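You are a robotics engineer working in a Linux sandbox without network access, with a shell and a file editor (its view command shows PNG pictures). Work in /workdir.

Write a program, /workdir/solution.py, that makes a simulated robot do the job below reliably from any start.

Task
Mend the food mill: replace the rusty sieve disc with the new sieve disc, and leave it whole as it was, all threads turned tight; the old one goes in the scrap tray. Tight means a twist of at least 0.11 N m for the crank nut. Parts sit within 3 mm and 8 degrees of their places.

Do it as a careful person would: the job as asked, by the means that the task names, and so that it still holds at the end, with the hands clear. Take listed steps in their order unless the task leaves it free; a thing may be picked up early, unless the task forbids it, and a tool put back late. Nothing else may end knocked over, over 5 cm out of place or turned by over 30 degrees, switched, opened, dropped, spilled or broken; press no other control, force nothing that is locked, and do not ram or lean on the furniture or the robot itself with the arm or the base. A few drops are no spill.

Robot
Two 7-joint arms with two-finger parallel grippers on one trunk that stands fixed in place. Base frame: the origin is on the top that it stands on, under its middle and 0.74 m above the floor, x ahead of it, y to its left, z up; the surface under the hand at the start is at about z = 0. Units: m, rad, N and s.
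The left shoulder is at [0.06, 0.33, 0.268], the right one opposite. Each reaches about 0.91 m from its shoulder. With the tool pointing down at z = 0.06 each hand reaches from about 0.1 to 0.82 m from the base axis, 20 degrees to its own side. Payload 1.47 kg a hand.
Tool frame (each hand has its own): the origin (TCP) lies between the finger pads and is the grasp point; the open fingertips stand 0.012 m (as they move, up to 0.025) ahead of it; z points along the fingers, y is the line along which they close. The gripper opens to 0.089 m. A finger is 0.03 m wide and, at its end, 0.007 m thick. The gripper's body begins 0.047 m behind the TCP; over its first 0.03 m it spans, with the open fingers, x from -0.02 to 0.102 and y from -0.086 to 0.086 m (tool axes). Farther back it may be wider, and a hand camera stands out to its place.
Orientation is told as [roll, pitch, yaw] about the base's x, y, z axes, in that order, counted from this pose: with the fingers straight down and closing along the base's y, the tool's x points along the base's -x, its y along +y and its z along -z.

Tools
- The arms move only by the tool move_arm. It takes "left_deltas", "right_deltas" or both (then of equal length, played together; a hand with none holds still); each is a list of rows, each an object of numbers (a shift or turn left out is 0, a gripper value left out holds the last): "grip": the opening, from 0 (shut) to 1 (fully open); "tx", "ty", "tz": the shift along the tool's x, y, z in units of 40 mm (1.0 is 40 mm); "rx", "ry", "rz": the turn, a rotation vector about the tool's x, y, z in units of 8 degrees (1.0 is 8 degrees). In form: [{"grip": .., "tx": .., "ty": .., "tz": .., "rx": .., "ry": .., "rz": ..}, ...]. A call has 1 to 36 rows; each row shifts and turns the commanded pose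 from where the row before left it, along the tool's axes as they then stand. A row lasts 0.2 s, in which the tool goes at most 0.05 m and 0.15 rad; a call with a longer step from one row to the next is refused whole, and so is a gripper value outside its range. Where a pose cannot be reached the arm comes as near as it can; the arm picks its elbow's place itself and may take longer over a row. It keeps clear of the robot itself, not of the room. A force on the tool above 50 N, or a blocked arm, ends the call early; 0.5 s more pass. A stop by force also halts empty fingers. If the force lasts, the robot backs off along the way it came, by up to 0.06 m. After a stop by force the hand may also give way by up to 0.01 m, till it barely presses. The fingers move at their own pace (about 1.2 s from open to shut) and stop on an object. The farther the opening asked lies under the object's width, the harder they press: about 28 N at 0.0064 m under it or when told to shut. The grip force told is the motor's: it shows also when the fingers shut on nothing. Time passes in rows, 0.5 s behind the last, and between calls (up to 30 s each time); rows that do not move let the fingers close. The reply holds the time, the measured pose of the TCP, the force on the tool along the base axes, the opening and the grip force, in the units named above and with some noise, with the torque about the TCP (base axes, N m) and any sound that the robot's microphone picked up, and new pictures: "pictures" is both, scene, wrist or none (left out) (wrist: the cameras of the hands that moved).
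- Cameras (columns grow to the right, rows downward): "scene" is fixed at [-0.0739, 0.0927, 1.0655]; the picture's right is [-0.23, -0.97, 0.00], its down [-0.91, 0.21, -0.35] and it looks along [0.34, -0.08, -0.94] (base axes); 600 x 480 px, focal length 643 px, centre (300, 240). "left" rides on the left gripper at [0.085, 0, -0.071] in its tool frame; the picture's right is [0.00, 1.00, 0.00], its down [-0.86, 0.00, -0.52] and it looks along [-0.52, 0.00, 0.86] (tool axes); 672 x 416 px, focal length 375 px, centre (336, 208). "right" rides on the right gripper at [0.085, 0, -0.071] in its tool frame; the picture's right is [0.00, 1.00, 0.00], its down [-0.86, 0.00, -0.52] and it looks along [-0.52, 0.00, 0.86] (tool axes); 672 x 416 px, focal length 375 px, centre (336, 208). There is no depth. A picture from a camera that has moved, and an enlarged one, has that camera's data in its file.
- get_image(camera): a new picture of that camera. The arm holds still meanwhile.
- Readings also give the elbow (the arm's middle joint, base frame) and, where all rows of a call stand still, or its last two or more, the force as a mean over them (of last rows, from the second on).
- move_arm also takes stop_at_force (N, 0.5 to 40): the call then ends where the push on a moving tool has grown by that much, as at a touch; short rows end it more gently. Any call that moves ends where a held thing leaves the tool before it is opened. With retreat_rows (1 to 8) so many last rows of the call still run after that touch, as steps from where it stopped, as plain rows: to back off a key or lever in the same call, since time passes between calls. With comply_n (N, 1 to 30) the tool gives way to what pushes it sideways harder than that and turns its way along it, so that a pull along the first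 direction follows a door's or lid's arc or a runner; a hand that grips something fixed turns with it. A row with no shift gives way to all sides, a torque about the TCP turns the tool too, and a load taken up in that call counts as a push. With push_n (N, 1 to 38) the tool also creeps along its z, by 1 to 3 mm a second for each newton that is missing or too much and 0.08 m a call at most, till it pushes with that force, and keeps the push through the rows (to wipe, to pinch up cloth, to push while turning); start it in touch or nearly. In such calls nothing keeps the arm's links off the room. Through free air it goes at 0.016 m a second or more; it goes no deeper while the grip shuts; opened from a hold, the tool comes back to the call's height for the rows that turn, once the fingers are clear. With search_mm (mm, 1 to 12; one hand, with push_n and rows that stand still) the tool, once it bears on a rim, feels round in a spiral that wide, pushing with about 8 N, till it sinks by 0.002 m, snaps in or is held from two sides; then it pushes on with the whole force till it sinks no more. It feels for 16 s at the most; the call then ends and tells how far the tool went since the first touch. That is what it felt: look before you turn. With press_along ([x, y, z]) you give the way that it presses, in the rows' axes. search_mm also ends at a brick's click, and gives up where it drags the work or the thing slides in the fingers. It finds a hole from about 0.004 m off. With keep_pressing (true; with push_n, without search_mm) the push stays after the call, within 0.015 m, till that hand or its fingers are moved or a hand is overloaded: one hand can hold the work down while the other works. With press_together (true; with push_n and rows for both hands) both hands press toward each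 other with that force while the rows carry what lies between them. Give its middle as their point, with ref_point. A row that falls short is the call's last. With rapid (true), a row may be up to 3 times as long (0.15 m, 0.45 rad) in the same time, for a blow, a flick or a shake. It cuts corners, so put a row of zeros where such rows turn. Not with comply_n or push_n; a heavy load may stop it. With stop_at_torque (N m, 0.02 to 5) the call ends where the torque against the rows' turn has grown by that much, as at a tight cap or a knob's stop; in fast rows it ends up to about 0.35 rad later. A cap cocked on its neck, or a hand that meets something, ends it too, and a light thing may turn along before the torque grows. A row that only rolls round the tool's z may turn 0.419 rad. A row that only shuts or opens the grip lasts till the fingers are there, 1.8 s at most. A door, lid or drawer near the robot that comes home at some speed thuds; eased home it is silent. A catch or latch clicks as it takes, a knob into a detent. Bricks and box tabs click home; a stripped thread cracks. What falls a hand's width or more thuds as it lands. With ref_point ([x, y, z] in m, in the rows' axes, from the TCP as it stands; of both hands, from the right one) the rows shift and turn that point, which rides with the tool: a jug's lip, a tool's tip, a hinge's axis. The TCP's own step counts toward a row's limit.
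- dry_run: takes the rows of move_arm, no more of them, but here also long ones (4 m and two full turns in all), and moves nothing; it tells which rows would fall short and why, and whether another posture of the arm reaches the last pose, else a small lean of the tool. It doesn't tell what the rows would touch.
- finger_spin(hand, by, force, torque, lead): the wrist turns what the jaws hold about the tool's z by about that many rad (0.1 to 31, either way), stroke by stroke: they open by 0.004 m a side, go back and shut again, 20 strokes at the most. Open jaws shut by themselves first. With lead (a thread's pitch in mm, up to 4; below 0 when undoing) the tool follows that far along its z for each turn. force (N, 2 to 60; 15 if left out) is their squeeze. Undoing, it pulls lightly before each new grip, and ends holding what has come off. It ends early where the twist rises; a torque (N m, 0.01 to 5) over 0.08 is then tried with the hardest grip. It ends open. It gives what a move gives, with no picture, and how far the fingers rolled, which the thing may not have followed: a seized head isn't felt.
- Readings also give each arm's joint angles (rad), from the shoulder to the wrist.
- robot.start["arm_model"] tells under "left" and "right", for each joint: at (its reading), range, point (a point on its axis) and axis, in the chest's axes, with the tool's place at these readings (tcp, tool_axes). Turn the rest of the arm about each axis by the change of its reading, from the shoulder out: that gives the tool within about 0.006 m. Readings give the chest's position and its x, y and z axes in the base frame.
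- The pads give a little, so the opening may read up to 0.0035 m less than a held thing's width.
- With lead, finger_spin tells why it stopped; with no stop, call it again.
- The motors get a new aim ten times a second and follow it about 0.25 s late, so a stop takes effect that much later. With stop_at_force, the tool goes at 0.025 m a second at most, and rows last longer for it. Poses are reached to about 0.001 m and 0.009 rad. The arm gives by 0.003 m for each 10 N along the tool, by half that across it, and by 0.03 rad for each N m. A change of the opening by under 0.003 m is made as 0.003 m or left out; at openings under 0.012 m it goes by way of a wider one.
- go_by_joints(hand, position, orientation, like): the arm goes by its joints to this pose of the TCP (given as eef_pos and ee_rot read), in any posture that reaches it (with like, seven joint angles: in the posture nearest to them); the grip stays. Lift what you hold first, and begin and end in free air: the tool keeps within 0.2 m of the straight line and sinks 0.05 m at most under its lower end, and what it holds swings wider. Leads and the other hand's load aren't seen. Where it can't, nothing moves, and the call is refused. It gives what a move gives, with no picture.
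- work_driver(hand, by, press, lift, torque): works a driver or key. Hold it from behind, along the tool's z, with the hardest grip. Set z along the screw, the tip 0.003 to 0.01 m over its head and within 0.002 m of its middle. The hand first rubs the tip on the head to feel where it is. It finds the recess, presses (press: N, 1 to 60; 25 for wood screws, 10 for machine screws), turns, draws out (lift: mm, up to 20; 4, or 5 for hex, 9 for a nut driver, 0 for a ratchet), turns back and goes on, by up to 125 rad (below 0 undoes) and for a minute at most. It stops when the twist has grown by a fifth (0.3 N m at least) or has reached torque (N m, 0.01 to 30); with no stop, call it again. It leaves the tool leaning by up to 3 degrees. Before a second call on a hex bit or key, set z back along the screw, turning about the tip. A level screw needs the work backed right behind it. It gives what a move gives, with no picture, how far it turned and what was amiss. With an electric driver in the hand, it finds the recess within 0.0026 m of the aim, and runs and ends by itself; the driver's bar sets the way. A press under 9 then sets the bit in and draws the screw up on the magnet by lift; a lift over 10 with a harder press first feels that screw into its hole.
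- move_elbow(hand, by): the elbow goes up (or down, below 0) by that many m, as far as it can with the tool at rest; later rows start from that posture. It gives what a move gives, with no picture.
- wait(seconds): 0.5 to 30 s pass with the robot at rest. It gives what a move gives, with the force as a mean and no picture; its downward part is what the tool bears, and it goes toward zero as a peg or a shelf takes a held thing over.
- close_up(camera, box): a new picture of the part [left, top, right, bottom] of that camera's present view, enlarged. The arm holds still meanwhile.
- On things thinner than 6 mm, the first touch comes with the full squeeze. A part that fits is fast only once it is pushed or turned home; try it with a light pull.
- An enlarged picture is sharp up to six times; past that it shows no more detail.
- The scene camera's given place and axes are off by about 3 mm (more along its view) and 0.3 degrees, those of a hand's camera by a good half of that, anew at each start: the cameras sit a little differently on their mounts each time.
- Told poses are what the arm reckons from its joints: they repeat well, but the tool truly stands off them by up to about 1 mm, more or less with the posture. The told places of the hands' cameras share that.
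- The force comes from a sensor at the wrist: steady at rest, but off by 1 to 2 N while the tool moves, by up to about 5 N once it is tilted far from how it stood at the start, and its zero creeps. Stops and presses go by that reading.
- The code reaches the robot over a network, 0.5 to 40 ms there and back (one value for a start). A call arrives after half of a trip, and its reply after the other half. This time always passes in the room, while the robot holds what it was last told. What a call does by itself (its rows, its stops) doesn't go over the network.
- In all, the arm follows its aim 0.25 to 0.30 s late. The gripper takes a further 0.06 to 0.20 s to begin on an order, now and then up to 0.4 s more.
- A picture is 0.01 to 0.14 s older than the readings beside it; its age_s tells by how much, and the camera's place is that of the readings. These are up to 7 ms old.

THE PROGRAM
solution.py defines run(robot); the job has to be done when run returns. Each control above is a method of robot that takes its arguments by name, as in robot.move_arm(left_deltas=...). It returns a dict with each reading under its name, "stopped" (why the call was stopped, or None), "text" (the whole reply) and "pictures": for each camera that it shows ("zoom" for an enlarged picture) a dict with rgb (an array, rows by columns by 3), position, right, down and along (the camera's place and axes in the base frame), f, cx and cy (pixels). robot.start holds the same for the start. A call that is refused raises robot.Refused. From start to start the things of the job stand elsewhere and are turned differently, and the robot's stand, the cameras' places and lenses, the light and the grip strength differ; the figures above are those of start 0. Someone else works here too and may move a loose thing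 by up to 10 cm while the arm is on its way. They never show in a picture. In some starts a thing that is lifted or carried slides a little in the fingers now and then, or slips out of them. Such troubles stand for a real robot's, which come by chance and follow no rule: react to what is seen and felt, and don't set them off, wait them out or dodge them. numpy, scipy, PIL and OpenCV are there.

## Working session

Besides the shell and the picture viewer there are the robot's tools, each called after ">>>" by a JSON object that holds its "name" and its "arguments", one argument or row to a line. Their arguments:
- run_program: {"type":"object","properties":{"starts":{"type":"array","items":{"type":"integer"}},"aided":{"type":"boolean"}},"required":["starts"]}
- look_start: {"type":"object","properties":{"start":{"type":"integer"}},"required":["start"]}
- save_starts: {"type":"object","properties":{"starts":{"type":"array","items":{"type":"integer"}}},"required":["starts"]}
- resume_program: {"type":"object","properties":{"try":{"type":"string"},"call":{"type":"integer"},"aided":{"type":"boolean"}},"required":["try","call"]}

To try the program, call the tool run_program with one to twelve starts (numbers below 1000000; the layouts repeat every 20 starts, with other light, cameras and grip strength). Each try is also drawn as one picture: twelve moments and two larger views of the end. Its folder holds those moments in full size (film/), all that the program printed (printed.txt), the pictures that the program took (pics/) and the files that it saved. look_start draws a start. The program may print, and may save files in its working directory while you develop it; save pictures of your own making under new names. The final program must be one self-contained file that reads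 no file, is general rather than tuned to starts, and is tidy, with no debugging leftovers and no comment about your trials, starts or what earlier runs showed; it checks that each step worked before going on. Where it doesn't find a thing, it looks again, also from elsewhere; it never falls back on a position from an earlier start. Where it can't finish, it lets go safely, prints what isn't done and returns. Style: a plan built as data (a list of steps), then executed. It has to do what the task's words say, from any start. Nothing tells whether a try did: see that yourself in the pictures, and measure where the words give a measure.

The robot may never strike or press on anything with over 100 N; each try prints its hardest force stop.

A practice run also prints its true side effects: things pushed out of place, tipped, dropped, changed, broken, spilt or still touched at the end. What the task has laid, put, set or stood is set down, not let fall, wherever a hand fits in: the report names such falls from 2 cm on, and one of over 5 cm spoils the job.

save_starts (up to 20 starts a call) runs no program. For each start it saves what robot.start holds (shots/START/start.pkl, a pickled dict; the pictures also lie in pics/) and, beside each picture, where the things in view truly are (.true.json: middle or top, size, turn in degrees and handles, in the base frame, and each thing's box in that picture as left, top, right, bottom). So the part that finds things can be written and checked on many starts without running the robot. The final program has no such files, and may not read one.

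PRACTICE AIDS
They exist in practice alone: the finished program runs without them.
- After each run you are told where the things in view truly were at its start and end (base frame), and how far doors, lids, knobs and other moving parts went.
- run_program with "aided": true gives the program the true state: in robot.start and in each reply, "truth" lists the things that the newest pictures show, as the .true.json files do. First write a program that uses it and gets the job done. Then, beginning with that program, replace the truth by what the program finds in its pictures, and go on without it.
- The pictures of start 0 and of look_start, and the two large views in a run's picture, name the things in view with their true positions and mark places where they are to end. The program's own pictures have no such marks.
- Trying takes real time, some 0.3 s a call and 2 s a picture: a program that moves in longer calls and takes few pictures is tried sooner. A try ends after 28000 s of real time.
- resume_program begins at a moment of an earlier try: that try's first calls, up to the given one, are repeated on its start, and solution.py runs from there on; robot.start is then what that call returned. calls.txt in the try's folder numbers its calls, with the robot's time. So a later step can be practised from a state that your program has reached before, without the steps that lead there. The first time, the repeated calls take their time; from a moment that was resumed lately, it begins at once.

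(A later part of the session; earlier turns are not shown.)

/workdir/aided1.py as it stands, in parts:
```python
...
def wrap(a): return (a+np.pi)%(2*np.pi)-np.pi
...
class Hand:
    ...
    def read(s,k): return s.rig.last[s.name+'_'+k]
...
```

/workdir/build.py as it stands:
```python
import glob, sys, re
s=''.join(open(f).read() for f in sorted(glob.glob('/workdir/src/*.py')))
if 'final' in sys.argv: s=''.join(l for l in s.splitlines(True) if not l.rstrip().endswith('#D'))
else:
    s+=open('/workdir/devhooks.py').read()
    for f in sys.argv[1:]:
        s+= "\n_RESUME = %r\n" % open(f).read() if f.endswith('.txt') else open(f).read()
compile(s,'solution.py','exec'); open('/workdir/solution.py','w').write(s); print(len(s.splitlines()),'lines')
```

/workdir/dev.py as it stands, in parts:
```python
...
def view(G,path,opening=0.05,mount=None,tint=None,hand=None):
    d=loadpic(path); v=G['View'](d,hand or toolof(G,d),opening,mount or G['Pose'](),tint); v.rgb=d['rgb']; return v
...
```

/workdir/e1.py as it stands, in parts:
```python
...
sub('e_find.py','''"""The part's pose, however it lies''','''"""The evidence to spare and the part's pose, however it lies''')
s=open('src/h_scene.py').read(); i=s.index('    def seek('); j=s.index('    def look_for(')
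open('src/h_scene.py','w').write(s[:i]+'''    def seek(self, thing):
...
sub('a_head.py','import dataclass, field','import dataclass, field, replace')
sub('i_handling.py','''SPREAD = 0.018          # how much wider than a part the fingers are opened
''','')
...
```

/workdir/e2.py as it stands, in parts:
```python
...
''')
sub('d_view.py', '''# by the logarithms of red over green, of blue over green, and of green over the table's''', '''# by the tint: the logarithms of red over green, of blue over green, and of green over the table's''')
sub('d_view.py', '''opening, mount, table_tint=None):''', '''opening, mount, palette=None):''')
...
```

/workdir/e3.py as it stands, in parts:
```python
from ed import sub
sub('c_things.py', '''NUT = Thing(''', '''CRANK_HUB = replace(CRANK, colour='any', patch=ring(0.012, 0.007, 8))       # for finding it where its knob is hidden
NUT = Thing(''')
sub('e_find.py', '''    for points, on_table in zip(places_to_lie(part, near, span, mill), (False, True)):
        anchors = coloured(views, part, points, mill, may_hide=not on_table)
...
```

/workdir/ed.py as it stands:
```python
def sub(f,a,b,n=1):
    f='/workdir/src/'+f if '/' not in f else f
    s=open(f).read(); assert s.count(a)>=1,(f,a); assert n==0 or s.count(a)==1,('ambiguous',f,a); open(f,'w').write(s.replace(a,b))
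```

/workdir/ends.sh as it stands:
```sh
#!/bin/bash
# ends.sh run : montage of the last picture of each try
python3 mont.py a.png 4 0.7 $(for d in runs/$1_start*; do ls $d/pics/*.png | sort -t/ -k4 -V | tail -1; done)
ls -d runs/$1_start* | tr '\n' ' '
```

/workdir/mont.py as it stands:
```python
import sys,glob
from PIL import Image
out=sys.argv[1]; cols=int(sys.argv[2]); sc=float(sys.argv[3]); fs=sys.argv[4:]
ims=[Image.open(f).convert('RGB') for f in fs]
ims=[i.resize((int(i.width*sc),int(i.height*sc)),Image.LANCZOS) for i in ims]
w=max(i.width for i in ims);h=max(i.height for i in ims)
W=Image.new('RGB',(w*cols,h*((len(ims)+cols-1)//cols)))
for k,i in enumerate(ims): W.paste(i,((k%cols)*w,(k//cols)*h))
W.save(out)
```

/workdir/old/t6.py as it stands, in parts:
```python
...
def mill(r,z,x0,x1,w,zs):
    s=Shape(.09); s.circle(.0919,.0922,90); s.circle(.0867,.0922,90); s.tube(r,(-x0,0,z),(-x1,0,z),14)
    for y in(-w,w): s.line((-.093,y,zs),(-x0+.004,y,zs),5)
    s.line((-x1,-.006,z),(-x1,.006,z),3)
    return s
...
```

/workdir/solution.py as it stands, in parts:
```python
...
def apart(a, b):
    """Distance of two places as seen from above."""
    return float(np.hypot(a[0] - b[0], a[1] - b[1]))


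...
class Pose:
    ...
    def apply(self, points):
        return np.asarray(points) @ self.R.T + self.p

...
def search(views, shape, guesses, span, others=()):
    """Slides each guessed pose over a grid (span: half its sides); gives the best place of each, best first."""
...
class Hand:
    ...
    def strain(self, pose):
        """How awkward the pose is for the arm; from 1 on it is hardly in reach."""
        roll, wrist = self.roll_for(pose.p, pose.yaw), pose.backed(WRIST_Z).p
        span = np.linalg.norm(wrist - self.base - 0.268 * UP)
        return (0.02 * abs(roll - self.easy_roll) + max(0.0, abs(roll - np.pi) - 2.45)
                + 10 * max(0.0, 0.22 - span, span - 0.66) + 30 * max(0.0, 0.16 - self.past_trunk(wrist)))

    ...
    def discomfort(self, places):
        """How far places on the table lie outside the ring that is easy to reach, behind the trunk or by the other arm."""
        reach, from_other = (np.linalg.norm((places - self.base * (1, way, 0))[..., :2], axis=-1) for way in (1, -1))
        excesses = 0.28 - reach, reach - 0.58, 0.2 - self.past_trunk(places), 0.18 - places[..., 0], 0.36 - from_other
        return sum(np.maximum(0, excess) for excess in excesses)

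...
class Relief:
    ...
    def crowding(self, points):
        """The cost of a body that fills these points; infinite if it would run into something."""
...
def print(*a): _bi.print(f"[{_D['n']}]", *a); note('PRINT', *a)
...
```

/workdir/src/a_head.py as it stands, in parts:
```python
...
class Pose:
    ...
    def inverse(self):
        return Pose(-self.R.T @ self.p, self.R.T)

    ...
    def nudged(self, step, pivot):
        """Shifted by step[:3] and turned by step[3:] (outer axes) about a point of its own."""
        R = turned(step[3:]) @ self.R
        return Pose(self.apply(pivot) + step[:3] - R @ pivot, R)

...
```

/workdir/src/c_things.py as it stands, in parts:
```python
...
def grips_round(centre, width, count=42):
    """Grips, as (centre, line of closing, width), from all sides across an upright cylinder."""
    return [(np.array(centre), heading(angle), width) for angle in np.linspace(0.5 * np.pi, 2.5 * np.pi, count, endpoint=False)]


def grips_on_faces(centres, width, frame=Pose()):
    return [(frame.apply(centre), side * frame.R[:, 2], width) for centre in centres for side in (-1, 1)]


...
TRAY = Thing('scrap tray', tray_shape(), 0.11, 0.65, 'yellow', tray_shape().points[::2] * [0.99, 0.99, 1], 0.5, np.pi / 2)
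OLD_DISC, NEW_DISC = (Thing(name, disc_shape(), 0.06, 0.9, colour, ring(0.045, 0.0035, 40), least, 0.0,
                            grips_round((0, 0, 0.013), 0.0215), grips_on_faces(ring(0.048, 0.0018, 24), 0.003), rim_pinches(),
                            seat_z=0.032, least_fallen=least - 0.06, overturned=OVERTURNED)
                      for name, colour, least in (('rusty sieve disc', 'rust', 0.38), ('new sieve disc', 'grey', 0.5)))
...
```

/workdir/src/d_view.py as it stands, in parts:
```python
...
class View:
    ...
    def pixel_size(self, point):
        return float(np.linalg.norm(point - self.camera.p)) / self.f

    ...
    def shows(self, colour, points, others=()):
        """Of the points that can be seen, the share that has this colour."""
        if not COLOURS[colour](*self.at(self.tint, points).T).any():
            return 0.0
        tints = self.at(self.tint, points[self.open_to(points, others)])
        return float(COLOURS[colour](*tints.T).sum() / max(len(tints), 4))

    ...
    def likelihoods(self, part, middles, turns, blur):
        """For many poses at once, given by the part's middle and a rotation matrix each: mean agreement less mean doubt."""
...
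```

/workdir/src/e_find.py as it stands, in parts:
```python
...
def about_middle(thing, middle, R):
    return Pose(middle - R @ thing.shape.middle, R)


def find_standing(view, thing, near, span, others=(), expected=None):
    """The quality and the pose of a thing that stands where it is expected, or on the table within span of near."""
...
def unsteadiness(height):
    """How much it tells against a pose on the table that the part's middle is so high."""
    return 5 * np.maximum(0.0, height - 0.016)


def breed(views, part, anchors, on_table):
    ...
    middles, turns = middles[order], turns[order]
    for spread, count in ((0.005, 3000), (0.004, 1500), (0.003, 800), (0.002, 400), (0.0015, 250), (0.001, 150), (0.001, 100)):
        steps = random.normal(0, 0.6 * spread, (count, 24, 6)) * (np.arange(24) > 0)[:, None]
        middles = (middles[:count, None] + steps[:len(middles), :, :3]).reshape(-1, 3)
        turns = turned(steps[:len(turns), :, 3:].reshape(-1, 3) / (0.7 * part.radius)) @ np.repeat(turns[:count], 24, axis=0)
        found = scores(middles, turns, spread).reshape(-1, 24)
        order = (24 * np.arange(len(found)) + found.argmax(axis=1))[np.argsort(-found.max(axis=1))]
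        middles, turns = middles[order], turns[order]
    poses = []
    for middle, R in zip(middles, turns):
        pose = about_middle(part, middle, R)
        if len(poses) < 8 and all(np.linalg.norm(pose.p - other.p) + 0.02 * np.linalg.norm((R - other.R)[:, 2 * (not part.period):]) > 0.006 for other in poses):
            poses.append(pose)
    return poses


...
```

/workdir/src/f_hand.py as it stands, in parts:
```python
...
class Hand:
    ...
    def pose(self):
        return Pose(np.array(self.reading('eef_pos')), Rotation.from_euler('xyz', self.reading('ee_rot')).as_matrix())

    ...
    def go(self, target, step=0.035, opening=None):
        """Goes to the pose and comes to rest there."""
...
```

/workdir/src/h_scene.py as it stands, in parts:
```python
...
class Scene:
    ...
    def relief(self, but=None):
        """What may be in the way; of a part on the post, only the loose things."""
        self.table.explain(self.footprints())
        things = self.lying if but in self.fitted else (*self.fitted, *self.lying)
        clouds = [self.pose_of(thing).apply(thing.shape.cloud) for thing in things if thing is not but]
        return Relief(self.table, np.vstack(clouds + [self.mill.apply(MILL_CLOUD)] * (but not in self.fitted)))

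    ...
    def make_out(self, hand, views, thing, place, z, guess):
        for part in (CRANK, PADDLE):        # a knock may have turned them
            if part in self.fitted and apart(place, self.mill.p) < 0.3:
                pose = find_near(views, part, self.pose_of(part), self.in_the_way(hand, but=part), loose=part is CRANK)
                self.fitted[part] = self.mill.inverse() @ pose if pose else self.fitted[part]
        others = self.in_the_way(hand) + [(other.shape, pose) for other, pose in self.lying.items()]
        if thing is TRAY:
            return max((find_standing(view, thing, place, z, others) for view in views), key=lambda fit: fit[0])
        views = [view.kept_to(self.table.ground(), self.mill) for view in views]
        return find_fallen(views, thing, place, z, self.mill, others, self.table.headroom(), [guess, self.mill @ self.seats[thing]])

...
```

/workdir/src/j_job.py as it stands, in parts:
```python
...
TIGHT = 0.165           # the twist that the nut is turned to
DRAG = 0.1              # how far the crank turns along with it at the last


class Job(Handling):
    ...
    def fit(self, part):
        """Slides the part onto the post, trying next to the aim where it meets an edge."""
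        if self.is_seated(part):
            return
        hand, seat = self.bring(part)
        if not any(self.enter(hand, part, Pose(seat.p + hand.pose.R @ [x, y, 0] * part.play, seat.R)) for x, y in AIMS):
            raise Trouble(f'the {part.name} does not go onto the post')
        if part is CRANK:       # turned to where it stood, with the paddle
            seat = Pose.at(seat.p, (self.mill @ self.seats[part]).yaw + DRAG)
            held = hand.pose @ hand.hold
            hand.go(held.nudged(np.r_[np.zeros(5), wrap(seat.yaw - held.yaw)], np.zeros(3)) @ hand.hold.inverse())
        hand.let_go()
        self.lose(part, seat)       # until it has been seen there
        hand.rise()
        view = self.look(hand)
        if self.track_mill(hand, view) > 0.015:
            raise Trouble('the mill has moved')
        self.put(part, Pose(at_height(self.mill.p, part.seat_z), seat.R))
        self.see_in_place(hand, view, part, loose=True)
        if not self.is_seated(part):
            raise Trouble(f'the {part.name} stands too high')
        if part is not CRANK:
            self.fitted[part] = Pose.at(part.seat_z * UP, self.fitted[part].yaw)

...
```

```bash
cd /workdir && python3 - <<'E'
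from ed import sub
sub('h_scene.py',"""                self.fitted[part] = self.mill.inverse() @ pose if pose else self.fitted[part]
""","""                if pose:
                    self.fitted[part] = Pose(self.fitted[part].p, self.mill.R.T @ pose.R)
""")
sub('j_job.py',"""DRAG = 0.1              # how far the crank turns along with it at the last
""","""DRAG = 0.07             # how far the crank turns along with it at the last
BACKLASH = 0.055        # how far the crank turns on its square before the paddle follows
""")
sub('j_job.py',"""            hand.go(held.nudged(np.r_[np.zeros(5), wrap(seat.yaw - held.yaw)], np.zeros(3)) @ hand.hold.inverse())
""","""            turn = wrap(seat.yaw - held.yaw)
            hand.go(held.nudged(np.r_[np.zeros(5), turn + BACKLASH * np.sign(turn)], np.zeros(3)) @ hand.hold.inverse())
""")
E
python3 build.py
```

```text
2331 lines
```

>>> {"name": "run_program", "arguments": {
  "starts": [256,257,258,259,260,261,262,263,264,265,266,267],
  "aided": true
}}

```text
start 256: the program ran to its end; ended at 605 s after 312 calls; force stops 0; side effects: none; picture: runs/053_start256/film.png
truly, at the start (base frame, m): food mill bowl middle [0.39, -0.142, 0.059], turned -94.0 degrees; sieve disc middle [0.292, -0.42, 0.01], turned -130.0 degrees; mill paddle middle [0.377, -0.201, 0.07], turned -94.0 degrees; mill crank middle [0.376, -0.225, 0.11], turned -94.0 degrees; crank nut middle [0.378, -0.192, 0.117], turned -94.0 degrees; rusty sieve disc middle [0.378, -0.192, 0.042], turned -94.0 degrees; leaflet middle [0.621, -0.137, 0.133], turned -92.0 degrees; scrap tray middle [0.25, 0.17, 0.01], turned -90.0 degrees
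truly, at the end (base frame, m): food mill bowl middle [0.39, -0.143, 0.059], turned -95.0 degrees; sieve disc middle [0.377, -0.194, 0.042], turned -87.0 degrees; mill paddle middle [0.377, -0.202, 0.07], turned -93.0 degrees; mill crank middle [0.375, -0.225, 0.11], turned -95.0 degrees; crank nut middle [0.377, -0.194, 0.117], turned 14.0 degrees; rusty sieve disc middle [0.25, 0.173, 0.014], turned -68.0 degrees; scrap tray inside top [0.25, 0.17, 0.004], turned -90.0 degrees
[312] The mill is mended.

start 257: the program ran to its end; ended at 686 s after 345 calls; force stops 0; side effects: none; picture: runs/053_start257/film.png
truly, at the start (base frame, m): food mill bowl middle [0.205, -0.037, 0.059], turned -84.0 degrees; sieve disc middle [0.202, -0.295, 0.01], turned -111.0 degrees; mill paddle middle [0.202, -0.097, 0.07], turned -84.0 degrees; mill crank middle [0.205, -0.121, 0.11], turned -84.0 degrees; crank nut middle [0.202, -0.089, 0.117], turned -84.0 degrees; rusty sieve disc middle [0.202, -0.089, 0.042], turned -84.0 degrees; scrap tray inside top [0.25, 0.22, 0.004], turned -90.0 degrees; leaflet middle [0.549, 0.059, 0.133], turned -98.0 degrees; scrap tray middle [0.25, 0.22, 0.01], turned -90.0 degrees
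truly, at the end (base frame, m): food mill bowl middle [0.205, -0.035, 0.059], turned -86.0 degrees; rusty sieve disc middle [0.25, 0.223, 0.014], turned -64.0 degrees; scrap tray inside top [0.25, 0.22, 0.004], turned -90.0 degrees
[204] put the new disc in: the new sieve disc is not where it was expected
[345] The mill is mended.

start 258: the program ran to its end; ended at 655 s after 344 calls; force stops 0; side effects: none; picture: runs/053_start258/film.png
truly, at the start (base frame, m): food mill bowl middle [0.397, 0.076, 0.059], turned -104.0 degrees; sieve disc middle [0.161, -0.181, 0.01], turned -31.0 degrees; mill paddle middle [0.374, 0.019, 0.07], turned -104.0 degrees; mill crank middle [0.369, -0.004, 0.11], turned -104.0 degrees; crank nut middle [0.377, 0.028, 0.117], turned -104.0 degrees; rusty sieve disc middle [0.377, 0.028, 0.042], turned -104.0 degrees; scrap tray inside top [0.3, 0.37, 0.004], turned -90.0 degrees; scrap tray middle [0.3, 0.37, 0.01], turned -90.0 degrees; leaflet middle [0.653, 0.132, 0.133], turned -93.0 degrees
truly, at the end (base frame, m): food mill bowl middle [0.398, 0.075, 0.059], turned -104.0 degrees; sieve disc middle [0.377, 0.027, 0.042], turned -38.0 degrees; mill paddle middle [0.375, 0.019, 0.07], turned -104.0 degrees; mill crank middle [0.37, -0.003, 0.111], turned -105.0 degrees; crank nut middle [0.377, 0.027, 0.117], turned 112.0 degrees; rusty sieve disc middle [0.3, 0.371, 0.014], turned -50.0 degrees; scrap tray inside top [0.3, 0.37, 0.004], turned -90.0 degrees; scrap tray middle [0.3, 0.37, 0.01], turned -90.0 degrees
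[344] The mill is mended.

start 259: the program ran to its end; ended at 643 s after 321 calls; force stops 0; side effects: none; picture: runs/053_start259/film.png
truly, at the start (base frame, m): food mill bowl middle [0.212, -0.048, 0.059], turned -103.0 degrees; sieve disc middle [0.37, -0.336, 0.01], turned -23.0 degrees; mill paddle middle [0.189, -0.105, 0.07], turned -103.0 degrees; mill crank middle [0.185, -0.128, 0.11], turned -103.0 degrees; crank nut middle [0.192, -0.096, 0.117], turned -103.0 degrees; rusty sieve disc middle [0.192, -0.096, 0.042], turned -103.0 degrees; scrap tray inside top [0.25, 0.22, 0.004], turned -90.0 degrees; leaflet middle [0.535, -0.016, 0.133], turned -88.0 degrees; scrap tray middle [0.25, 0.22, 0.01], turned -90.0 degrees
truly, at the end (base frame, m): food mill bowl middle [0.212, -0.051, 0.059], turned -107.0 degrees; sieve disc middle [0.189, -0.098, 0.042], turned 35.0 degrees; mill paddle middle [0.187, -0.105, 0.07], turned -105.0 degrees; mill crank middle [0.18, -0.128, 0.11], turned -107.0 degrees; crank nut middle [0.189, -0.098, 0.117], turned 147.0 degrees; rusty sieve disc middle [0.25, 0.222, 0.014], turned -75.0 degrees; scrap tray inside top [0.25, 0.22, 0.004], turned -90.0 degrees
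[321] The mill is mended.

start 260: the program ran to its end; ended at 708 s after 366 calls; force stops 0; side effects: none; picture: runs/053_start260/film.png
truly, at the start (base frame, m): food mill bowl middle [0.265, -0.015, 0.059], turned -142.0 degrees; sieve disc middle [0.349, -0.301, 0.01], turned -163.0 degrees; mill paddle middle [0.212, -0.045, 0.07], turned -142.0 degrees; mill crank middle [0.193, -0.059, 0.11], turned -142.0 degrees; crank nut middle [0.219, -0.04, 0.117], turned -142.0 degrees; rusty sieve disc middle [0.219, -0.04, 0.042], turned -142.0 degrees; scrap tray inside top [0.3, 0.27, 0.004], turned -90.0 degrees; leaflet middle [0.572, -0.148, 0.133], turned -88.0 degrees; scrap tray middle [0.3, 0.27, 0.01], turned -90.0 degrees
truly, at the end (base frame, m): food mill bowl middle [0.263, -0.013, 0.059], turned -144.0 degrees; sieve disc middle [0.217, -0.036, 0.042], turned -107.0 degrees; mill paddle middle [0.21, -0.041, 0.07], turned -146.0 degrees; mill crank middle [0.19, -0.054, 0.11], turned -148.0 degrees; crank nut middle [0.217, -0.037, 0.117], turned -129.0 degrees; rusty sieve disc middle [0.3, 0.272, 0.014], turned -104.0 degrees; scrap tray inside top [0.3, 0.27, 0.004], turned -90.0 degrees
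[366] The mill is mended.

start 261: the program ran to its end; ended at 613 s after 318 calls; force stops 0; side effects: none; picture: runs/053_start261/film.png
truly, at the start (base frame, m): food mill bowl middle [0.208, -0.015, 0.059], turned -85.0 degrees; sieve disc middle [0.336, -0.268, 0.01], turned 176.0 degrees; mill paddle middle [0.203, -0.075, 0.07], turned -85.0 degrees; mill crank middle [0.206, -0.099, 0.11], turned -85.0 degrees; crank nut middle [0.203, -0.066, 0.117], turned -85.0 degrees; rusty sieve disc middle [0.203, -0.066, 0.042], turned -85.0 degrees; scrap tray inside top [0.3, 0.27, 0.004], turned -90.0 degrees; leaflet middle [0.601, 0.019, 0.133], turned -109.0 degrees; scrap tray middle [0.3, 0.27, 0.01], turned -90.0 degrees
truly, at the end (base frame, m): food mill bowl middle [0.204, -0.017, 0.059], turned -85.0 degrees; sieve disc middle [0.201, -0.069, 0.042], turned -136.0 degrees; mill paddle middle [0.201, -0.077, 0.07], turned -82.0 degrees; mill crank middle [0.204, -0.1, 0.11], turned -84.0 degrees; crank nut middle [0.2, -0.069, 0.117], turned -165.0 degrees; rusty sieve disc middle [0.3, 0.273, 0.014], turned -40.0 degrees; scrap tray inside top [0.3, 0.27, 0.004], turned -90.0 degrees
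[318] The mill is mended.

start 262: the program ran to its end; ended at 714 s after 375 calls; force stops 0; side effects: none; picture: runs/053_start262/film.png
truly, at the start (base frame, m): food mill bowl middle [0.318, -0.039, 0.059], turned -91.0 degrees; sieve disc middle [0.332, -0.313, 0.01], turned 16.0 degrees; mill paddle middle [0.309, -0.098, 0.07], turned -91.0 degrees; mill crank middle [0.309, -0.122, 0.11], turned -91.0 degrees; crank nut middle [0.309, -0.09, 0.117], turned -91.0 degrees; rusty sieve disc middle [0.309, -0.09, 0.042], turned -91.0 degrees; scrap tray inside top [0.25, 0.32, 0.004], turned -90.0 degrees; leaflet middle [0.592, -0.04, 0.133], turned -96.0 degrees
truly, at the end (base frame, m): food mill bowl middle [0.318, -0.04, 0.059], turned -92.0 degrees; sieve disc middle [0.309, -0.091, 0.042], turned 57.0 degrees; mill paddle middle [0.308, -0.1, 0.07], turned -91.0 degrees; mill crank middle [0.308, -0.123, 0.11], turned -92.0 degrees; crank nut middle [0.308, -0.091, 0.117], turned -127.0 degrees; rusty sieve disc middle [0.25, 0.323, 0.014], turned -56.0 degrees; scrap tray inside top [0.25, 0.32, 0.004], turned -90.0 degrees
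[221] put the new disc in: the new sieve disc slipped out of the fingers
[375] The mill is mended.

start 263: the program ran to its end; ended at 644 s after 332 calls; force stops 0; side effects: none; picture: runs/053_start263/film.png
truly, at the start (base frame, m): food mill bowl middle [0.247, -0.044, 0.059], turned -110.0 degrees; sieve disc middle [0.303, -0.353, 0.01], turned -136.0 degrees; mill paddle middle [0.219, -0.097, 0.07], turned -110.0 degrees; mill crank middle [0.211, -0.119, 0.11], turned -110.0 degrees; crank nut middle [0.222, -0.089, 0.117], turned -110.0 degrees; rusty sieve disc middle [0.222, -0.089, 0.042], turned -110.0 degrees; leaflet middle [0.608, -0.1, 0.133], turned -75.0 degrees
truly, at the end (base frame, m): food mill bowl middle [0.251, -0.044, 0.059], turned -108.0 degrees; sieve disc middle [0.226, -0.09, 0.042], turned -77.0 degrees; mill paddle middle [0.224, -0.097, 0.07], turned -110.0 degrees; mill crank middle [0.216, -0.119, 0.111], turned -111.0 degrees; crank nut middle [0.227, -0.09, 0.117], turned 154.0 degrees; rusty sieve disc middle [0.3, 0.272, 0.014], turned -63.0 degrees; scrap tray inside top [0.3, 0.27, 0.004], turned -90.0 degrees
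[332] The mill is mended.

start 264: the program ran to its end; ended at 643 s after 331 calls; force stops 0; side effects: none; picture: runs/053_start264/film.png
truly, at the start (base frame, m): food mill bowl middle [0.317, 0.02, 0.059], turned -95.0 degrees; sieve disc middle [0.338, -0.249, 0.01], turned -3.0 degrees; mill paddle middle [0.303, -0.039, 0.07], turned -95.0 degrees; mill crank middle [0.301, -0.063, 0.11], turned -95.0 degrees; crank nut middle [0.304, -0.031, 0.117], turned -95.0 degrees; rusty sieve disc middle [0.304, -0.031, 0.042], turned -95.0 degrees; scrap tray inside top [0.3, 0.27, 0.004], turned -90.0 degrees; leaflet middle [0.592, -0.022, 0.133], turned -105.0 degrees; scrap tray middle [0.3, 0.27, 0.01], turned -90.0 degrees
truly, at the end (base frame, m): food mill bowl middle [0.315, 0.018, 0.059], turned -98.0 degrees; sieve disc middle [0.299, -0.032, 0.042], turned 32.0 degrees; mill paddle middle [0.299, -0.04, 0.07], turned -95.0 degrees; mill crank middle [0.296, -0.063, 0.11], turned -97.0 degrees; rusty sieve disc middle [0.3, 0.27, 0.014], turned -63.0 degrees; scrap tray inside top [0.3, 0.27, 0.004], turned -90.0 degrees
[331] The mill is mended.

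start 265: the program ran to its end; ended at 608 s after 319 calls; force stops 0; side effects: none; picture: runs/053_start265/film.png
truly, at the start (base frame, m): food mill bowl middle [0.38, -0.017, 0.059], turned -60.0 degrees; sieve disc middle [0.197, -0.311, 0.01], turned 17.0 degrees; mill paddle middle [0.402, -0.073, 0.07], turned -60.0 degrees; mill crank middle [0.414, -0.094, 0.11], turned -60.0 degrees; crank nut middle [0.398, -0.066, 0.117], turned -60.0 degrees; rusty sieve disc middle [0.398, -0.066, 0.042], turned -60.0 degrees; scrap tray inside top [0.3, 0.27, 0.004], turned -90.0 degrees; leaflet middle [0.668, -0.004, 0.133], turned -89.0 degrees; scrap tray middle [0.3, 0.27, 0.01], turned -90.0 degrees
truly, at the end (base frame, m): rusty sieve disc middle [0.301, 0.272, 0.014], turned -21.0 degrees; scrap tray inside top [0.3, 0.27, 0.004], turned -90.0 degrees
[319] The mill is mended.

start 266: the program ran to its end; ended at 654 s after 337 calls; force stops 0; side effects: none; picture: runs/053_start266/film.png
truly, at the start (base frame, m): food mill bowl middle [0.342, -0.044, 0.059], turned -89.0 degrees; sieve disc middle [0.241, -0.284, 0.01], turned -93.0 degrees; mill paddle middle [0.334, -0.104, 0.07], turned -89.0 degrees; mill crank middle [0.335, -0.127, 0.11], turned -89.0 degrees; crank nut middle [0.334, -0.095, 0.117], turned -89.0 degrees; rusty sieve disc middle [0.334, -0.095, 0.042], turned -89.0 degrees; scrap tray inside top [0.3, 0.27, 0.004], turned -90.0 degrees; leaflet middle [0.621, -0.071, 0.133], turned -104.0 degrees
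truly, at the end (base frame, m): food mill bowl middle [0.344, -0.045, 0.059], turned -90.0 degrees; sieve disc middle [0.335, -0.096, 0.042], turned -64.0 degrees; mill paddle middle [0.336, -0.105, 0.07], turned -88.0 degrees; mill crank middle [0.337, -0.128, 0.111], turned -90.0 degrees; crank nut middle [0.336, -0.096, 0.117], turned 39.0 degrees; rusty sieve disc middle [0.3, 0.271, 0.014], turned -42.0 degrees; scrap tray inside top [0.3, 0.27, 0.004], turned -90.0 degrees
[337] The mill is mended.

start 267: the program ran to its end; ended at 636 s after 324 calls; force stops 0; side effects: none; picture: runs/053_start267/film.png
truly, at the start (base frame, m): food mill bowl middle [0.304, 0.003, 0.059], turned -71.0 degrees; sieve disc middle [0.245, -0.293, 0.01], turned 118.0 degrees; mill paddle middle [0.316, -0.056, 0.07], turned -71.0 degrees; mill crank middle [0.324, -0.078, 0.11], turned -71.0 degrees; crank nut middle [0.313, -0.048, 0.117], turned -71.0 degrees; rusty sieve disc middle [0.313, -0.048, 0.042], turned -71.0 degrees; scrap tray inside top [0.3, 0.27, 0.004], turned -90.0 degrees; leaflet middle [0.652, -0.005, 0.133], turned -95.0 degrees; scrap tray middle [0.3, 0.27, 0.01], turned -90.0 degrees
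truly, at the end (base frame, m): food mill bowl middle [0.304, 0.002, 0.059], turned -74.0 degrees; rusty sieve disc middle [0.3, 0.272, 0.014], turned -32.0 degrees; scrap tray inside top [0.3, 0.27, 0.004], turned -90.0 degrees
[324] The mill is mended.
```

```bash
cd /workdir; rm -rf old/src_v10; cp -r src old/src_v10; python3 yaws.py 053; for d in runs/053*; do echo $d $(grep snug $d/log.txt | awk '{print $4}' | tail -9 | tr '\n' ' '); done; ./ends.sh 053
```

```text
53_start256 paddle: +1 +3 +2 crank: +3 +0 | bowl (-1, array([ 0., -1.,  0.]))
53_start257 paddle: -1 +3 +0 crank: +3 -1 | bowl (-2, array([0., 2., 0.]))
53_start258 paddle: +0 +3 +0 crank: +3 -1 | bowl (0, array([ 1., -1.,  0.]))
53_start259 paddle: +1 +3 +2 crank: +3 +0 | bowl (-4, array([ 0., -3.,  0.]))
53_start260 paddle: -1 +2 -2 crank: +2 -4 | bowl (-2, array([-2.,  2.,  0.]))
53_start261 paddle: +0 +4 +3 crank: +4 +1 | bowl (0, array([-4., -2.,  0.]))
53_start262 paddle: +2 +3 +1 crank: +3 +0 | bowl (-1, array([ 0., -1.,  0.]))
53_start263 paddle: +0 +2 -2 crank: +2 -3 | bowl (2, array([4., 0., 0.]))
53_start264 paddle: +1 +3 +3 crank: +3 +1 | bowl (-3, array([-2., -2.,  0.]))
53_start265 paddle: +1 +2 -1 crank: +2 -3 | bowl (4, array([-1., -2.,  0.]))
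53_start266 paddle: +1 +4 +2 crank: +4 +0 | bowl (-1, array([ 2., -1.,  0.]))
53_start267 paddle: +1 +4 +2 crank: +4 +1 | bowl (-3, array([ 0., -1.,  0.]))
runs/053_start256 0.1 0.12 0.14 0.16 0.14 0.17
runs/053_start257 0.06 0.12 0.12 0.14 0.16 0.18
runs/053_start258 0.09 0.05 0.07 0.09 0.12 0.1 0.13 0.14 0.19
runs/053_start259 0.08 0.11 0.12 0.11 0.16 0.17
runs/053_start260 0.03 0.03 0.03 0.03 0.09 0.13 0.14 0.15 0.18
runs/053_start261 0.13 0.16 0.19
runs/053_start262 0.09 0.12 0.13 0.15 0.18
runs/053_start263 0.1 0.12 0.13 0.15 0.15 0.2
runs/053_start264 0.08 0.07 0.11 0.12 0.12 0.17
runs/053_start265 0.13 0.17
runs/053_start266 0.09 0.09 0.13 0.13 0.14 0.15 0.15 0.18
runs/053_start267 0.09 0.11 0.14 0.14 0.18
runs/053_start256 runs/053_start257 runs/053_start258 runs/053_start259 runs/053_start260 runs/053_start261 runs/053_start262 runs/053_start263 runs/053_start264 runs/053_start265 runs/053_start266 runs/053_start267 
```

View /workdir/a.png

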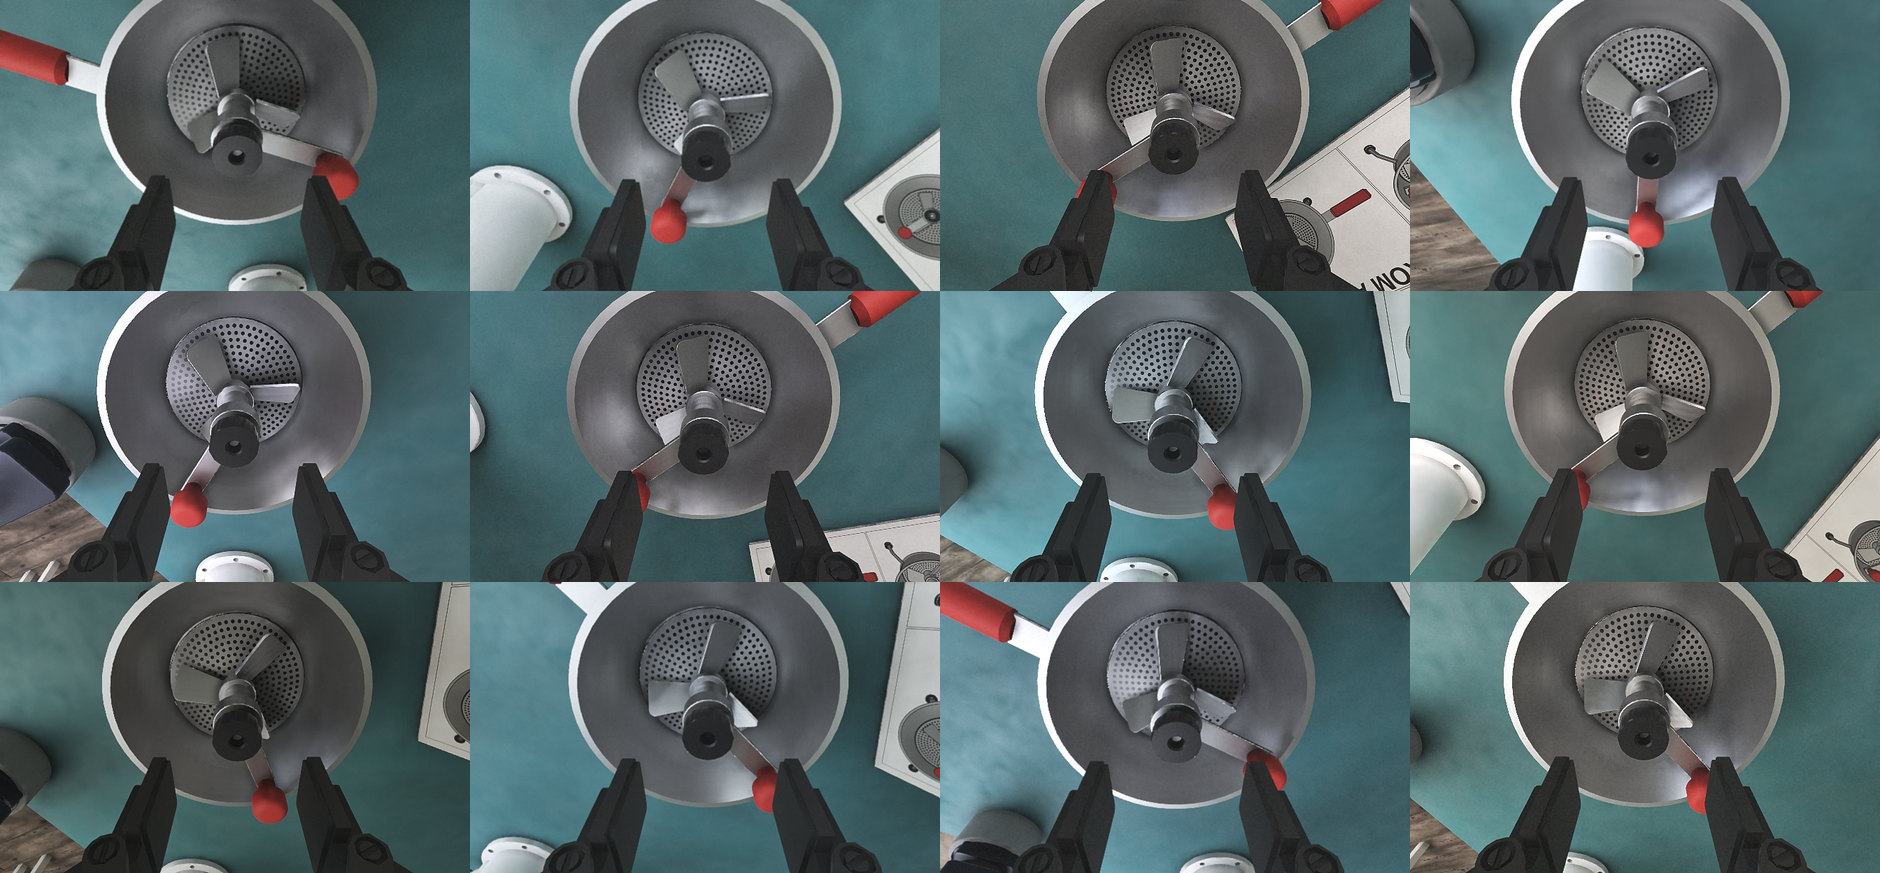

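```bash
cd /workdir && python3 build.py final && awk 'length>140 {print FILENAME": "FNR": "length": "$0}' solution.py | cut -c1-230; python3 - <<'E'
import ast,re,collections
s=open('/workdir/solution.py').read(); t=ast.parse(s)
words=collections.Counter(re.findall(r'[A-Za-z_]\w*',s))
for n in ast.walk(t):
    if isinstance(n,(ast.FunctionDef,ast.ClassDef)) and words[n.name]<2: print('unused def',n.name)
    if isinstance(n,ast.FunctionDef):
        loads={x.id for x in ast.walk(n) if isinstance(x,ast.Name) and isinstance(x.ctx,ast.Load)}
        stores={x.id for x in ast.walk(n) if isinstance(x,ast.Name) and isinstance(x.ctx,ast.Store)}|{a.arg for a in n.args.args}
        for k in stores-loads-{'_','self'}: print('unused local',n.name,k)
for n in t.body:
    if isinstance(n,ast.Assign):
        for x in ast.walk(n):
            if isinstance(x,ast.Name) and isinstance(x.ctx,ast.Store) and words[x.id]<2: print('unused global',x.id)
    if isinstance(n,(ast.Import,ast.ImportFrom)):
        for a in n.names:
            if words[a.asname or a.name]<2: print('unused import',a.name)
attrs=collections.Counter(x.attr for x in ast.walk(t) if isinstance(x,ast.Attribute) and isinstance(x.ctx,ast.Load))
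for x in ast.walk(t):
    if isinstance(x,ast.Attribute) and isinstance(x.ctx,ast.Store) and not attrs[x.attr]: print('unused attr',x.attr)
print([l for l in s.splitlines() if re.search(r'\bnote\b|\bopen\(|truth|compare|log_|start \d',l)])
E
cp old/final_v1.py solution.py
```

```text
2207 lines
solution.py: 446: 186:               + grips_round((0.035, 0, 0.002), 0.016, 2) + grips_round((0.045, 0, 0.002), 0.016, 2) + grips_on_faces([(0, 0, 0.007)], 0.014) + grips_on_faces([(0.035, 0, 0.002)], 0.004),
solution.py: 477: 141:     return [((-half, side * inner, tip + z0), (half, side * (inner + thick), tip + z1)) for side in (1, -1) for half, thick, z0, z1 in boxes]
solution.py: 849: 142:     fits = [(score, pose) for score, pose in fits if score > thing.least and view.shows(thing.colour, pose.apply(thing.patch), others) > 0.45]
solution.py: 923: 141:         found = [np.maximum(-0.1, view.likelihoods(part, middles, turns, round(spread / view.pixel_size(anchors[0])) / 2)) for view in views]
solution.py: 938: 161:         if len(poses) < 8 and all(np.linalg.norm(pose.p - other.p) + 0.02 * np.linalg.norm((R - other.R)[:, 2 * (not part.period):]) > 0.006 for other in poses):
solution.py: 1545: 150:             found = {thing: max((find_standing(view, thing, middle, 0.6) for view in views), key=lambda fit: fit[0])[1] for thing in (TRAY, NEW_DISC)}
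solution.py: 1767: 149:         cost = np.linalg.norm(spots - self.mill.p, axis=1) + 5 * hand.discomfort(spots) + sum(weight * np.maximum(0, lack) for weight, lack in lacks)
solution.py: 1950: 148:             cost = 2 * apart(hand.pose.p, pose.p) + 0.7 * crossing + hand.strain(pose) + relief.crowding(np.vstack([body + point for point in way]))
unused def __matmul__
["    Step('note how the mill is built', Job.study_mill),"]
```

```bash
cd /workdir && python3 - <<'E'
from ed import sub
sub('c_things.py',"""              + grips_round((0.035, 0, 0.002), 0.016, 2) + grips_round((0.045, 0, 0.002), 0.016, 2) + grips_on_faces([(0, 0, 0.007)], 0.014) + grips_on_faces([(0.035, 0, 0.002)], 0.004),
""","""              + grips_round((0.035, 0, 0.002), 0.016, 2) + grips_round((0.045, 0, 0.002), 0.016, 2)
              + grips_on_faces([(0, 0, 0.007)], 0.014) + grips_on_faces([(0.035, 0, 0.002)], 0.004),
""")
sub('d_view.py',"""    return [((-half, side * inner, tip + z0), (half, side * (inner + thick), tip + z1)) for side in (1, -1) for half, thick, z0, z1 in boxes]
""","""    return [((-half, side * inner, tip + z0), (half, side * (inner + thick), tip + z1))
            for side in (1, -1) for half, thick, z0, z1 in boxes]
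""")
sub('e_find.py',"""    fits = [(score, pose) for score, pose in fits if score > thing.least and view.shows(thing.colour, pose.apply(thing.patch), others) > 0.45]
""","""    fits = [(score, pose) for score, pose in fits
            if score > thing.least and view.shows(thing.colour, pose.apply(thing.patch), others) > 0.45]
""")
sub('e_find.py',"""        found = [np.maximum(-0.1, view.likelihoods(part, middles, turns, round(spread / view.pixel_size(anchors[0])) / 2)) for view in views]
        return np.mean(found, axis=0) - on_table * 0.5 * unsteadiness(middles[:, 2])
""","""        found = [view.likelihoods(part, middles, turns, round(spread / view.pixel_size(anchors[0])) / 2) for view in views]
        return np.maximum(-0.1, found).mean(axis=0) - on_table * 0.5 * unsteadiness(middles[:, 2])
""")
sub('e_find.py',"""    poses = []
    for middle, R in zip(middles, turns):
        pose = about_middle(part, middle, R)
        if len(poses) < 8 and all(np.linalg.norm(pose.p - other.p) + 0.02 * np.linalg.norm((R - other.R)[:, 2 * (not part.period):]) > 0.006 for other in poses):
            poses.append(pose)
""","""    poses, axes = [], [0, 1, 2] if part.period else [2]
    for middle, R in zip(middles, turns):
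        pose = about_middle(part, middle, R)
        gaps = [np.linalg.norm(pose.p - other.p) + 0.02 * np.linalg.norm((R - other.R)[:, axes]) for other in poses]
        if len(poses) < 8 and all(gap > 0.006 for gap in gaps):
            poses.append(pose)
""")
sub('h_scene.py',"""            found = {thing: max((find_standing(view, thing, middle, 0.6) for view in views), key=lambda fit: fit[0])[1] for thing in (TRAY, NEW_DISC)}
""","""            found = {thing: max((find_standing(view, thing, middle, 0.6) for view in views), key=lambda fit: fit[0])[1]
                     for thing in (TRAY, NEW_DISC)}
""")
sub('i_handling.py',"""        cost = np.linalg.norm(spots - self.mill.p, axis=1) + 5 * hand.discomfort(spots) + sum(weight * np.maximum(0, lack) for weight, lack in lacks)
""","""        cost = np.linalg.norm(spots - self.mill.p, axis=1) + 5 * hand.discomfort(spots)
        cost += sum(weight * np.maximum(0, lack) for weight, lack in lacks)
""")
sub('j_job.py',"""            cost = 2 * apart(hand.pose.p, pose.p) + 0.7 * crossing + hand.strain(pose) + relief.crowding(np.vstack([body + point for point in way]))
            options.append((cost, (pose, target), pose))
""","""            crowding = relief.crowding(np.vstack([body + point for point in way]))
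            options.append((2 * apart(hand.pose.p, pose.p) + 0.7 * crossing + hand.strain(pose) + crowding, (pose, target), pose))
""")
E
export OMP_NUM_THREADS=1 OPENBLAS_NUM_THREADS=1; cat t23.py | head -20; time python3 t9.py 049 052 w=150 | tail -30; python3 build.py final; cp solution.py old/final_v2.py
```

```text
# summary of find_fallen over logged searches in which the truth was within reach of the view:  t23.py part=nut out=file runs...
from t9 import *
opt=dict(a.split('=') for a in sys.argv[1:] if '=' in a)
C=[]
for c in cases([a for a in sys.argv[1:] if '=' not in a]):
    if c[2]!=opt['part']: continue
    L=pickle.load(open(f'runs/{c[0]}/views.pkl','rb')); es=[e for e in L if e['n']<=c[1]][-3:]
    t=next((e['truth'][TN[NAME[c[2]]]] for e in es if TN[NAME[c[2]]] in e['truth']),None)
    if t is None or apart(t['centre'],es[-1]['pose'][0])>0.2: continue
    if 'bowl' in opt and t['centre'][2]<0.03: continue
    if len([f for f in glob.glob(f'runs/{c[0]}/pics/*.png')])<len([e for e in L if e['n']<=c[1]])+4: continue
    C.append(c)
seen={}; C=[c for c in C if seen.setdefault(c[0],[]).append(0) or len(seen[c[0]])<=int(opt.get('max',99))]
def safe(c):
    try: return one(c)[0]
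    except Exception as e: return f'{c} error {e!r}'
with mp.Pool(2) as p: R=p.map(safe,C,1)
open(opt['out'],'w').write('\n'.join(R)+'\n')
ok=sum(bool(re.search(r'err (\d+)',r)) and int(re.search(r'err (\d+)',r)[1])<=10 for r in R); none=sum('-> none' in r for r in R)
print(len(R),'cases; right',ok,'none',none,'wrong',len(R)-ok-none)
0 049_236 176 rusty z0.24 d0.03 t3 -> err 3 | [0, 4212] 4s 0.83x386@(0.309,-0.042,0.003)/4 0.25x332@(0.309,-0.042,0.007)/176 -0.15x152@(0.374,-0.192,0.0
1 049_236 191 rusty z0.24 d0.0 t3 -> err 3 | [0, 3876] 4s 0.82x392@(0.309,-0.042,0.003)/4 0.23x336@(0.309,-0.042,0.006)/176 0.03x223@(0.374,-0.192,0.034
2 049_236 207 rusty z0.24 d0.0 t3 -> err 3 | [0, 3841] 4s 0.83x389@(0.309,-0.043,0.003)/4 0.25x327@(0.309,-0.042,0.006)/176 0.02x224@(0.374,-0.193,0.034
3 049_236 223 rusty z0.24 d0.0 t3 -> err 3 | [0, 3729] 4s 0.83x395@(0.309,-0.043,0.003)/4 0.25x337@(0.309,-0.042,0.006)/176 0.03x195@(0.374,-0.193,0.033
4 049_236 238 rusty z0.24 d0.0 t3 -> err 3 | [0, 3924] 4s 0.83x388@(0.309,-0.042,0.003)/4 0.24x330@(0.309,-0.042,0.006)/176 -0.01x218@(0.374,-0.193,0.03
5 049_236 254 rusty z0.24 d0.0 t3 -> err 3 | [0, 3742] 3s 0.82x390@(0.309,-0.042,0.003)/4 0.23x332@(0.309,-0.042,0.006)/176 -0.02x226@(0.374,-0.193,0.03
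6 049_236 269 rusty z0.24 d0.0 t3 -> err 3 | [0, 3813] 3s 0.82x395@(0.309,-0.042,0.003)/4 0.25x336@(0.309,-0.042,0.006)/176 0.02x219@(0.374,-0.193,0.034
7 049_237 235 paddl z0.24 d0.01 t0 -> err 15 | [150, 2179] 8s 0.67x512@(0.462,-0.371,0.000)/0 0.01x8@(0.201,-0.091,0.036)/0 0.08x62@(0.254,-0.049,0.030)
8 049_237 277 crank z0.24 d0.02 t165 -> err 8 | [0, 1, 0] 2s 0.75x305@(0.395,-0.416,0.018)/167 0.49x307@(0.392,-0.420,0.028)/174 -0.30x0@(0.201,-0.091,0
9 049_237 284 crank z0.42 d0.02 t165 -> err 7 | [0, 4, 0] 2s 0.79x302@(0.395,-0.417,0.019)/168 0.71x293@(0.394,-0.418,0.034)/176 0.45x311@(0.395,-0.417,
10 049_237 290 crank z0.24 d0.03 t165 -> none | [0, 0, 0] 0s -0.30x0@(0.201,-0.091,0.094)/0 0.00x0@(0.201,-0.091,0.112)/165
11 049_237 332 crank z0.24 d0.03 t0 -> err 2 | [0, 152, 0] 3s 0.86x334@(0.342,-0.453,-0.000)/1 0.52x295@(0.342,-0.453,0.015)/164 -0.30x0@(0.201,-0.091,0.
12 049_240 121 crank z0.24 d0.04 t84 -> err 3 | [225, 0, 157] 7s 0.46x214@(0.199,-0.034,0.112)/84 0.29x201@(0.205,-0.037,0.125)/82 0.27x206@(0.202,-0.032
13 049_240 203 crank z0.24 d0.03 t0 -> err 3 | [0, 174, 47] 5s 0.84x325@(0.376,-0.189,0.001)/1 0.55x294@(0.376,-0.189,0.015)/164 0.22x104@(0.287,-0.084,0
14 049_240 251 rusty z0.24 d0.0 t0 -> err 1 | [23542, 379] 7s 0.68x370@(0.220,-0.040,0.032)/1 0.64x316@(0.220,-0.040,0.035)/179 -0.16x52@(0.303,0.161,0.0
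15 049_242 143 paddl z0.24 d0.01 t0 -> err 4 | [36212, 2019] 9s 0.59x503@(0.310,-0.094,0.036)/0 0.24x492@(0.308,-0.091,0.046)/9 -0.07x60@(0.278,-0.132,0.
16 052_244 214 new s z0.24 d0.06 t0 -> err 1 | [8100, 5470] 7s 0.88x389@(0.284,-0.230,-0.000)/0 0.21x132@(0.322,-0.044,0.075)/75 -0.03x87@(0.310,-0.021,0
17 052_244 221 new s z0.24 d0.01 t0 -> err 1 | [12005, 5119] 8s 0.89x385@(0.284,-0.230,-0.000)/0 0.29x181@(0.303,-0.034,0.036)/179 0.16x210@(0.303,-0.034
18 052_249 219 new s z0.24 d0.08 t0 -> err 1 | [15962, 5075] 8s 0.49x398@(0.229,-0.272,0.000)/0 0.26x199@(0.315,-0.072,0.036)/179 0.13x223@(0.315,-0.072,
19 052_249 237 new s z0.24 d0.08 t0 -> err 2 | [15809, 5059] 8s 0.50x394@(0.230,-0.273,0.000)/1 0.27x196@(0.315,-0.072,0.036)/178 0.13x227@(0.315,-0.072,
20 052_250 206 new s z0.24 d0.02 t0 -> err 1 | [7039, 5333] 6s 0.87x386@(0.214,-0.136,0.000)/1 0.03x88@(0.343,0.106,0.064)/91 0.11x131@(0.343,0.106,0.064
21 052_250 213 new s z0.24 d0.01 t0 -> err 1 | [6941, 5191] 6s 0.88x387@(0.214,-0.136,0.000)/0 -0.58x47@(0.370,0.115,0.024)/44 -0.04x132@(0.338,0.082,0.0
22 052_252 162 paddl z0.24 d0.1 t114 -> err 23 | [0, 2536] 5s 0.43x323@(0.307,-0.318,0.038)/116 0.00x0@(0.398,-0.047,0.036)/0
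23 052_252 170 paddl z0.24 d0.03 t114 -> err 24 | [1050, 2995] 7s 0.52x334@(0.307,-0.317,0.038)/114 0.00x13@(0.399,-0.047,0.036)/1 0.01x35@(0.393,-0.072,
24 052_252 223 paddl z0.24 d0.01 t0 -> err 6 | [0, 2032] 3s 0.66x508@(0.501,-0.478,0.001)/0 0.00x0@(0.397,-0.047,0.036)/0
25 052_252 370 crank z0.24 d0.09 t0 -> err 1 | [4982, 201] 12s 0.70x346@(0.415,-0.312,0.001)/4 0.48x396@(0.413,-0.311,0.021)/176 0.21x278@(0.348,-0.039,0
26 052_252 376 crank z0.24 d0.0 t0 -> err 1 | [1939, 251] 12s 0.74x312@(0.414,-0.312,0.002)/1 0.53x370@(0.414,-0.312,0.021)/179 0.00x0@(0.395,-0.046,0.10
27 052_253 231 new s z0.24 d0.11 t0 -> err 1 | [5513, 5792] 7s 0.89x372@(0.222,-0.282,0.001)/0 -0.07x97@(0.285,-0.089,0.036)/180 0.27x321@(0.222,-0.282,0
28 052_253 237 new s z0.24 d0.09 t0 -> err 1 | [20434, 5351] 8s 0.86x396@(0.222,-0.282,0.001)/0 0.27x216@(0.285,-0.089,0.038)/179 0.04x141@(0.278,-0.085,
2213 lines
real	1m43.297s
user	3m18.861s
sys	0m1.604s
```

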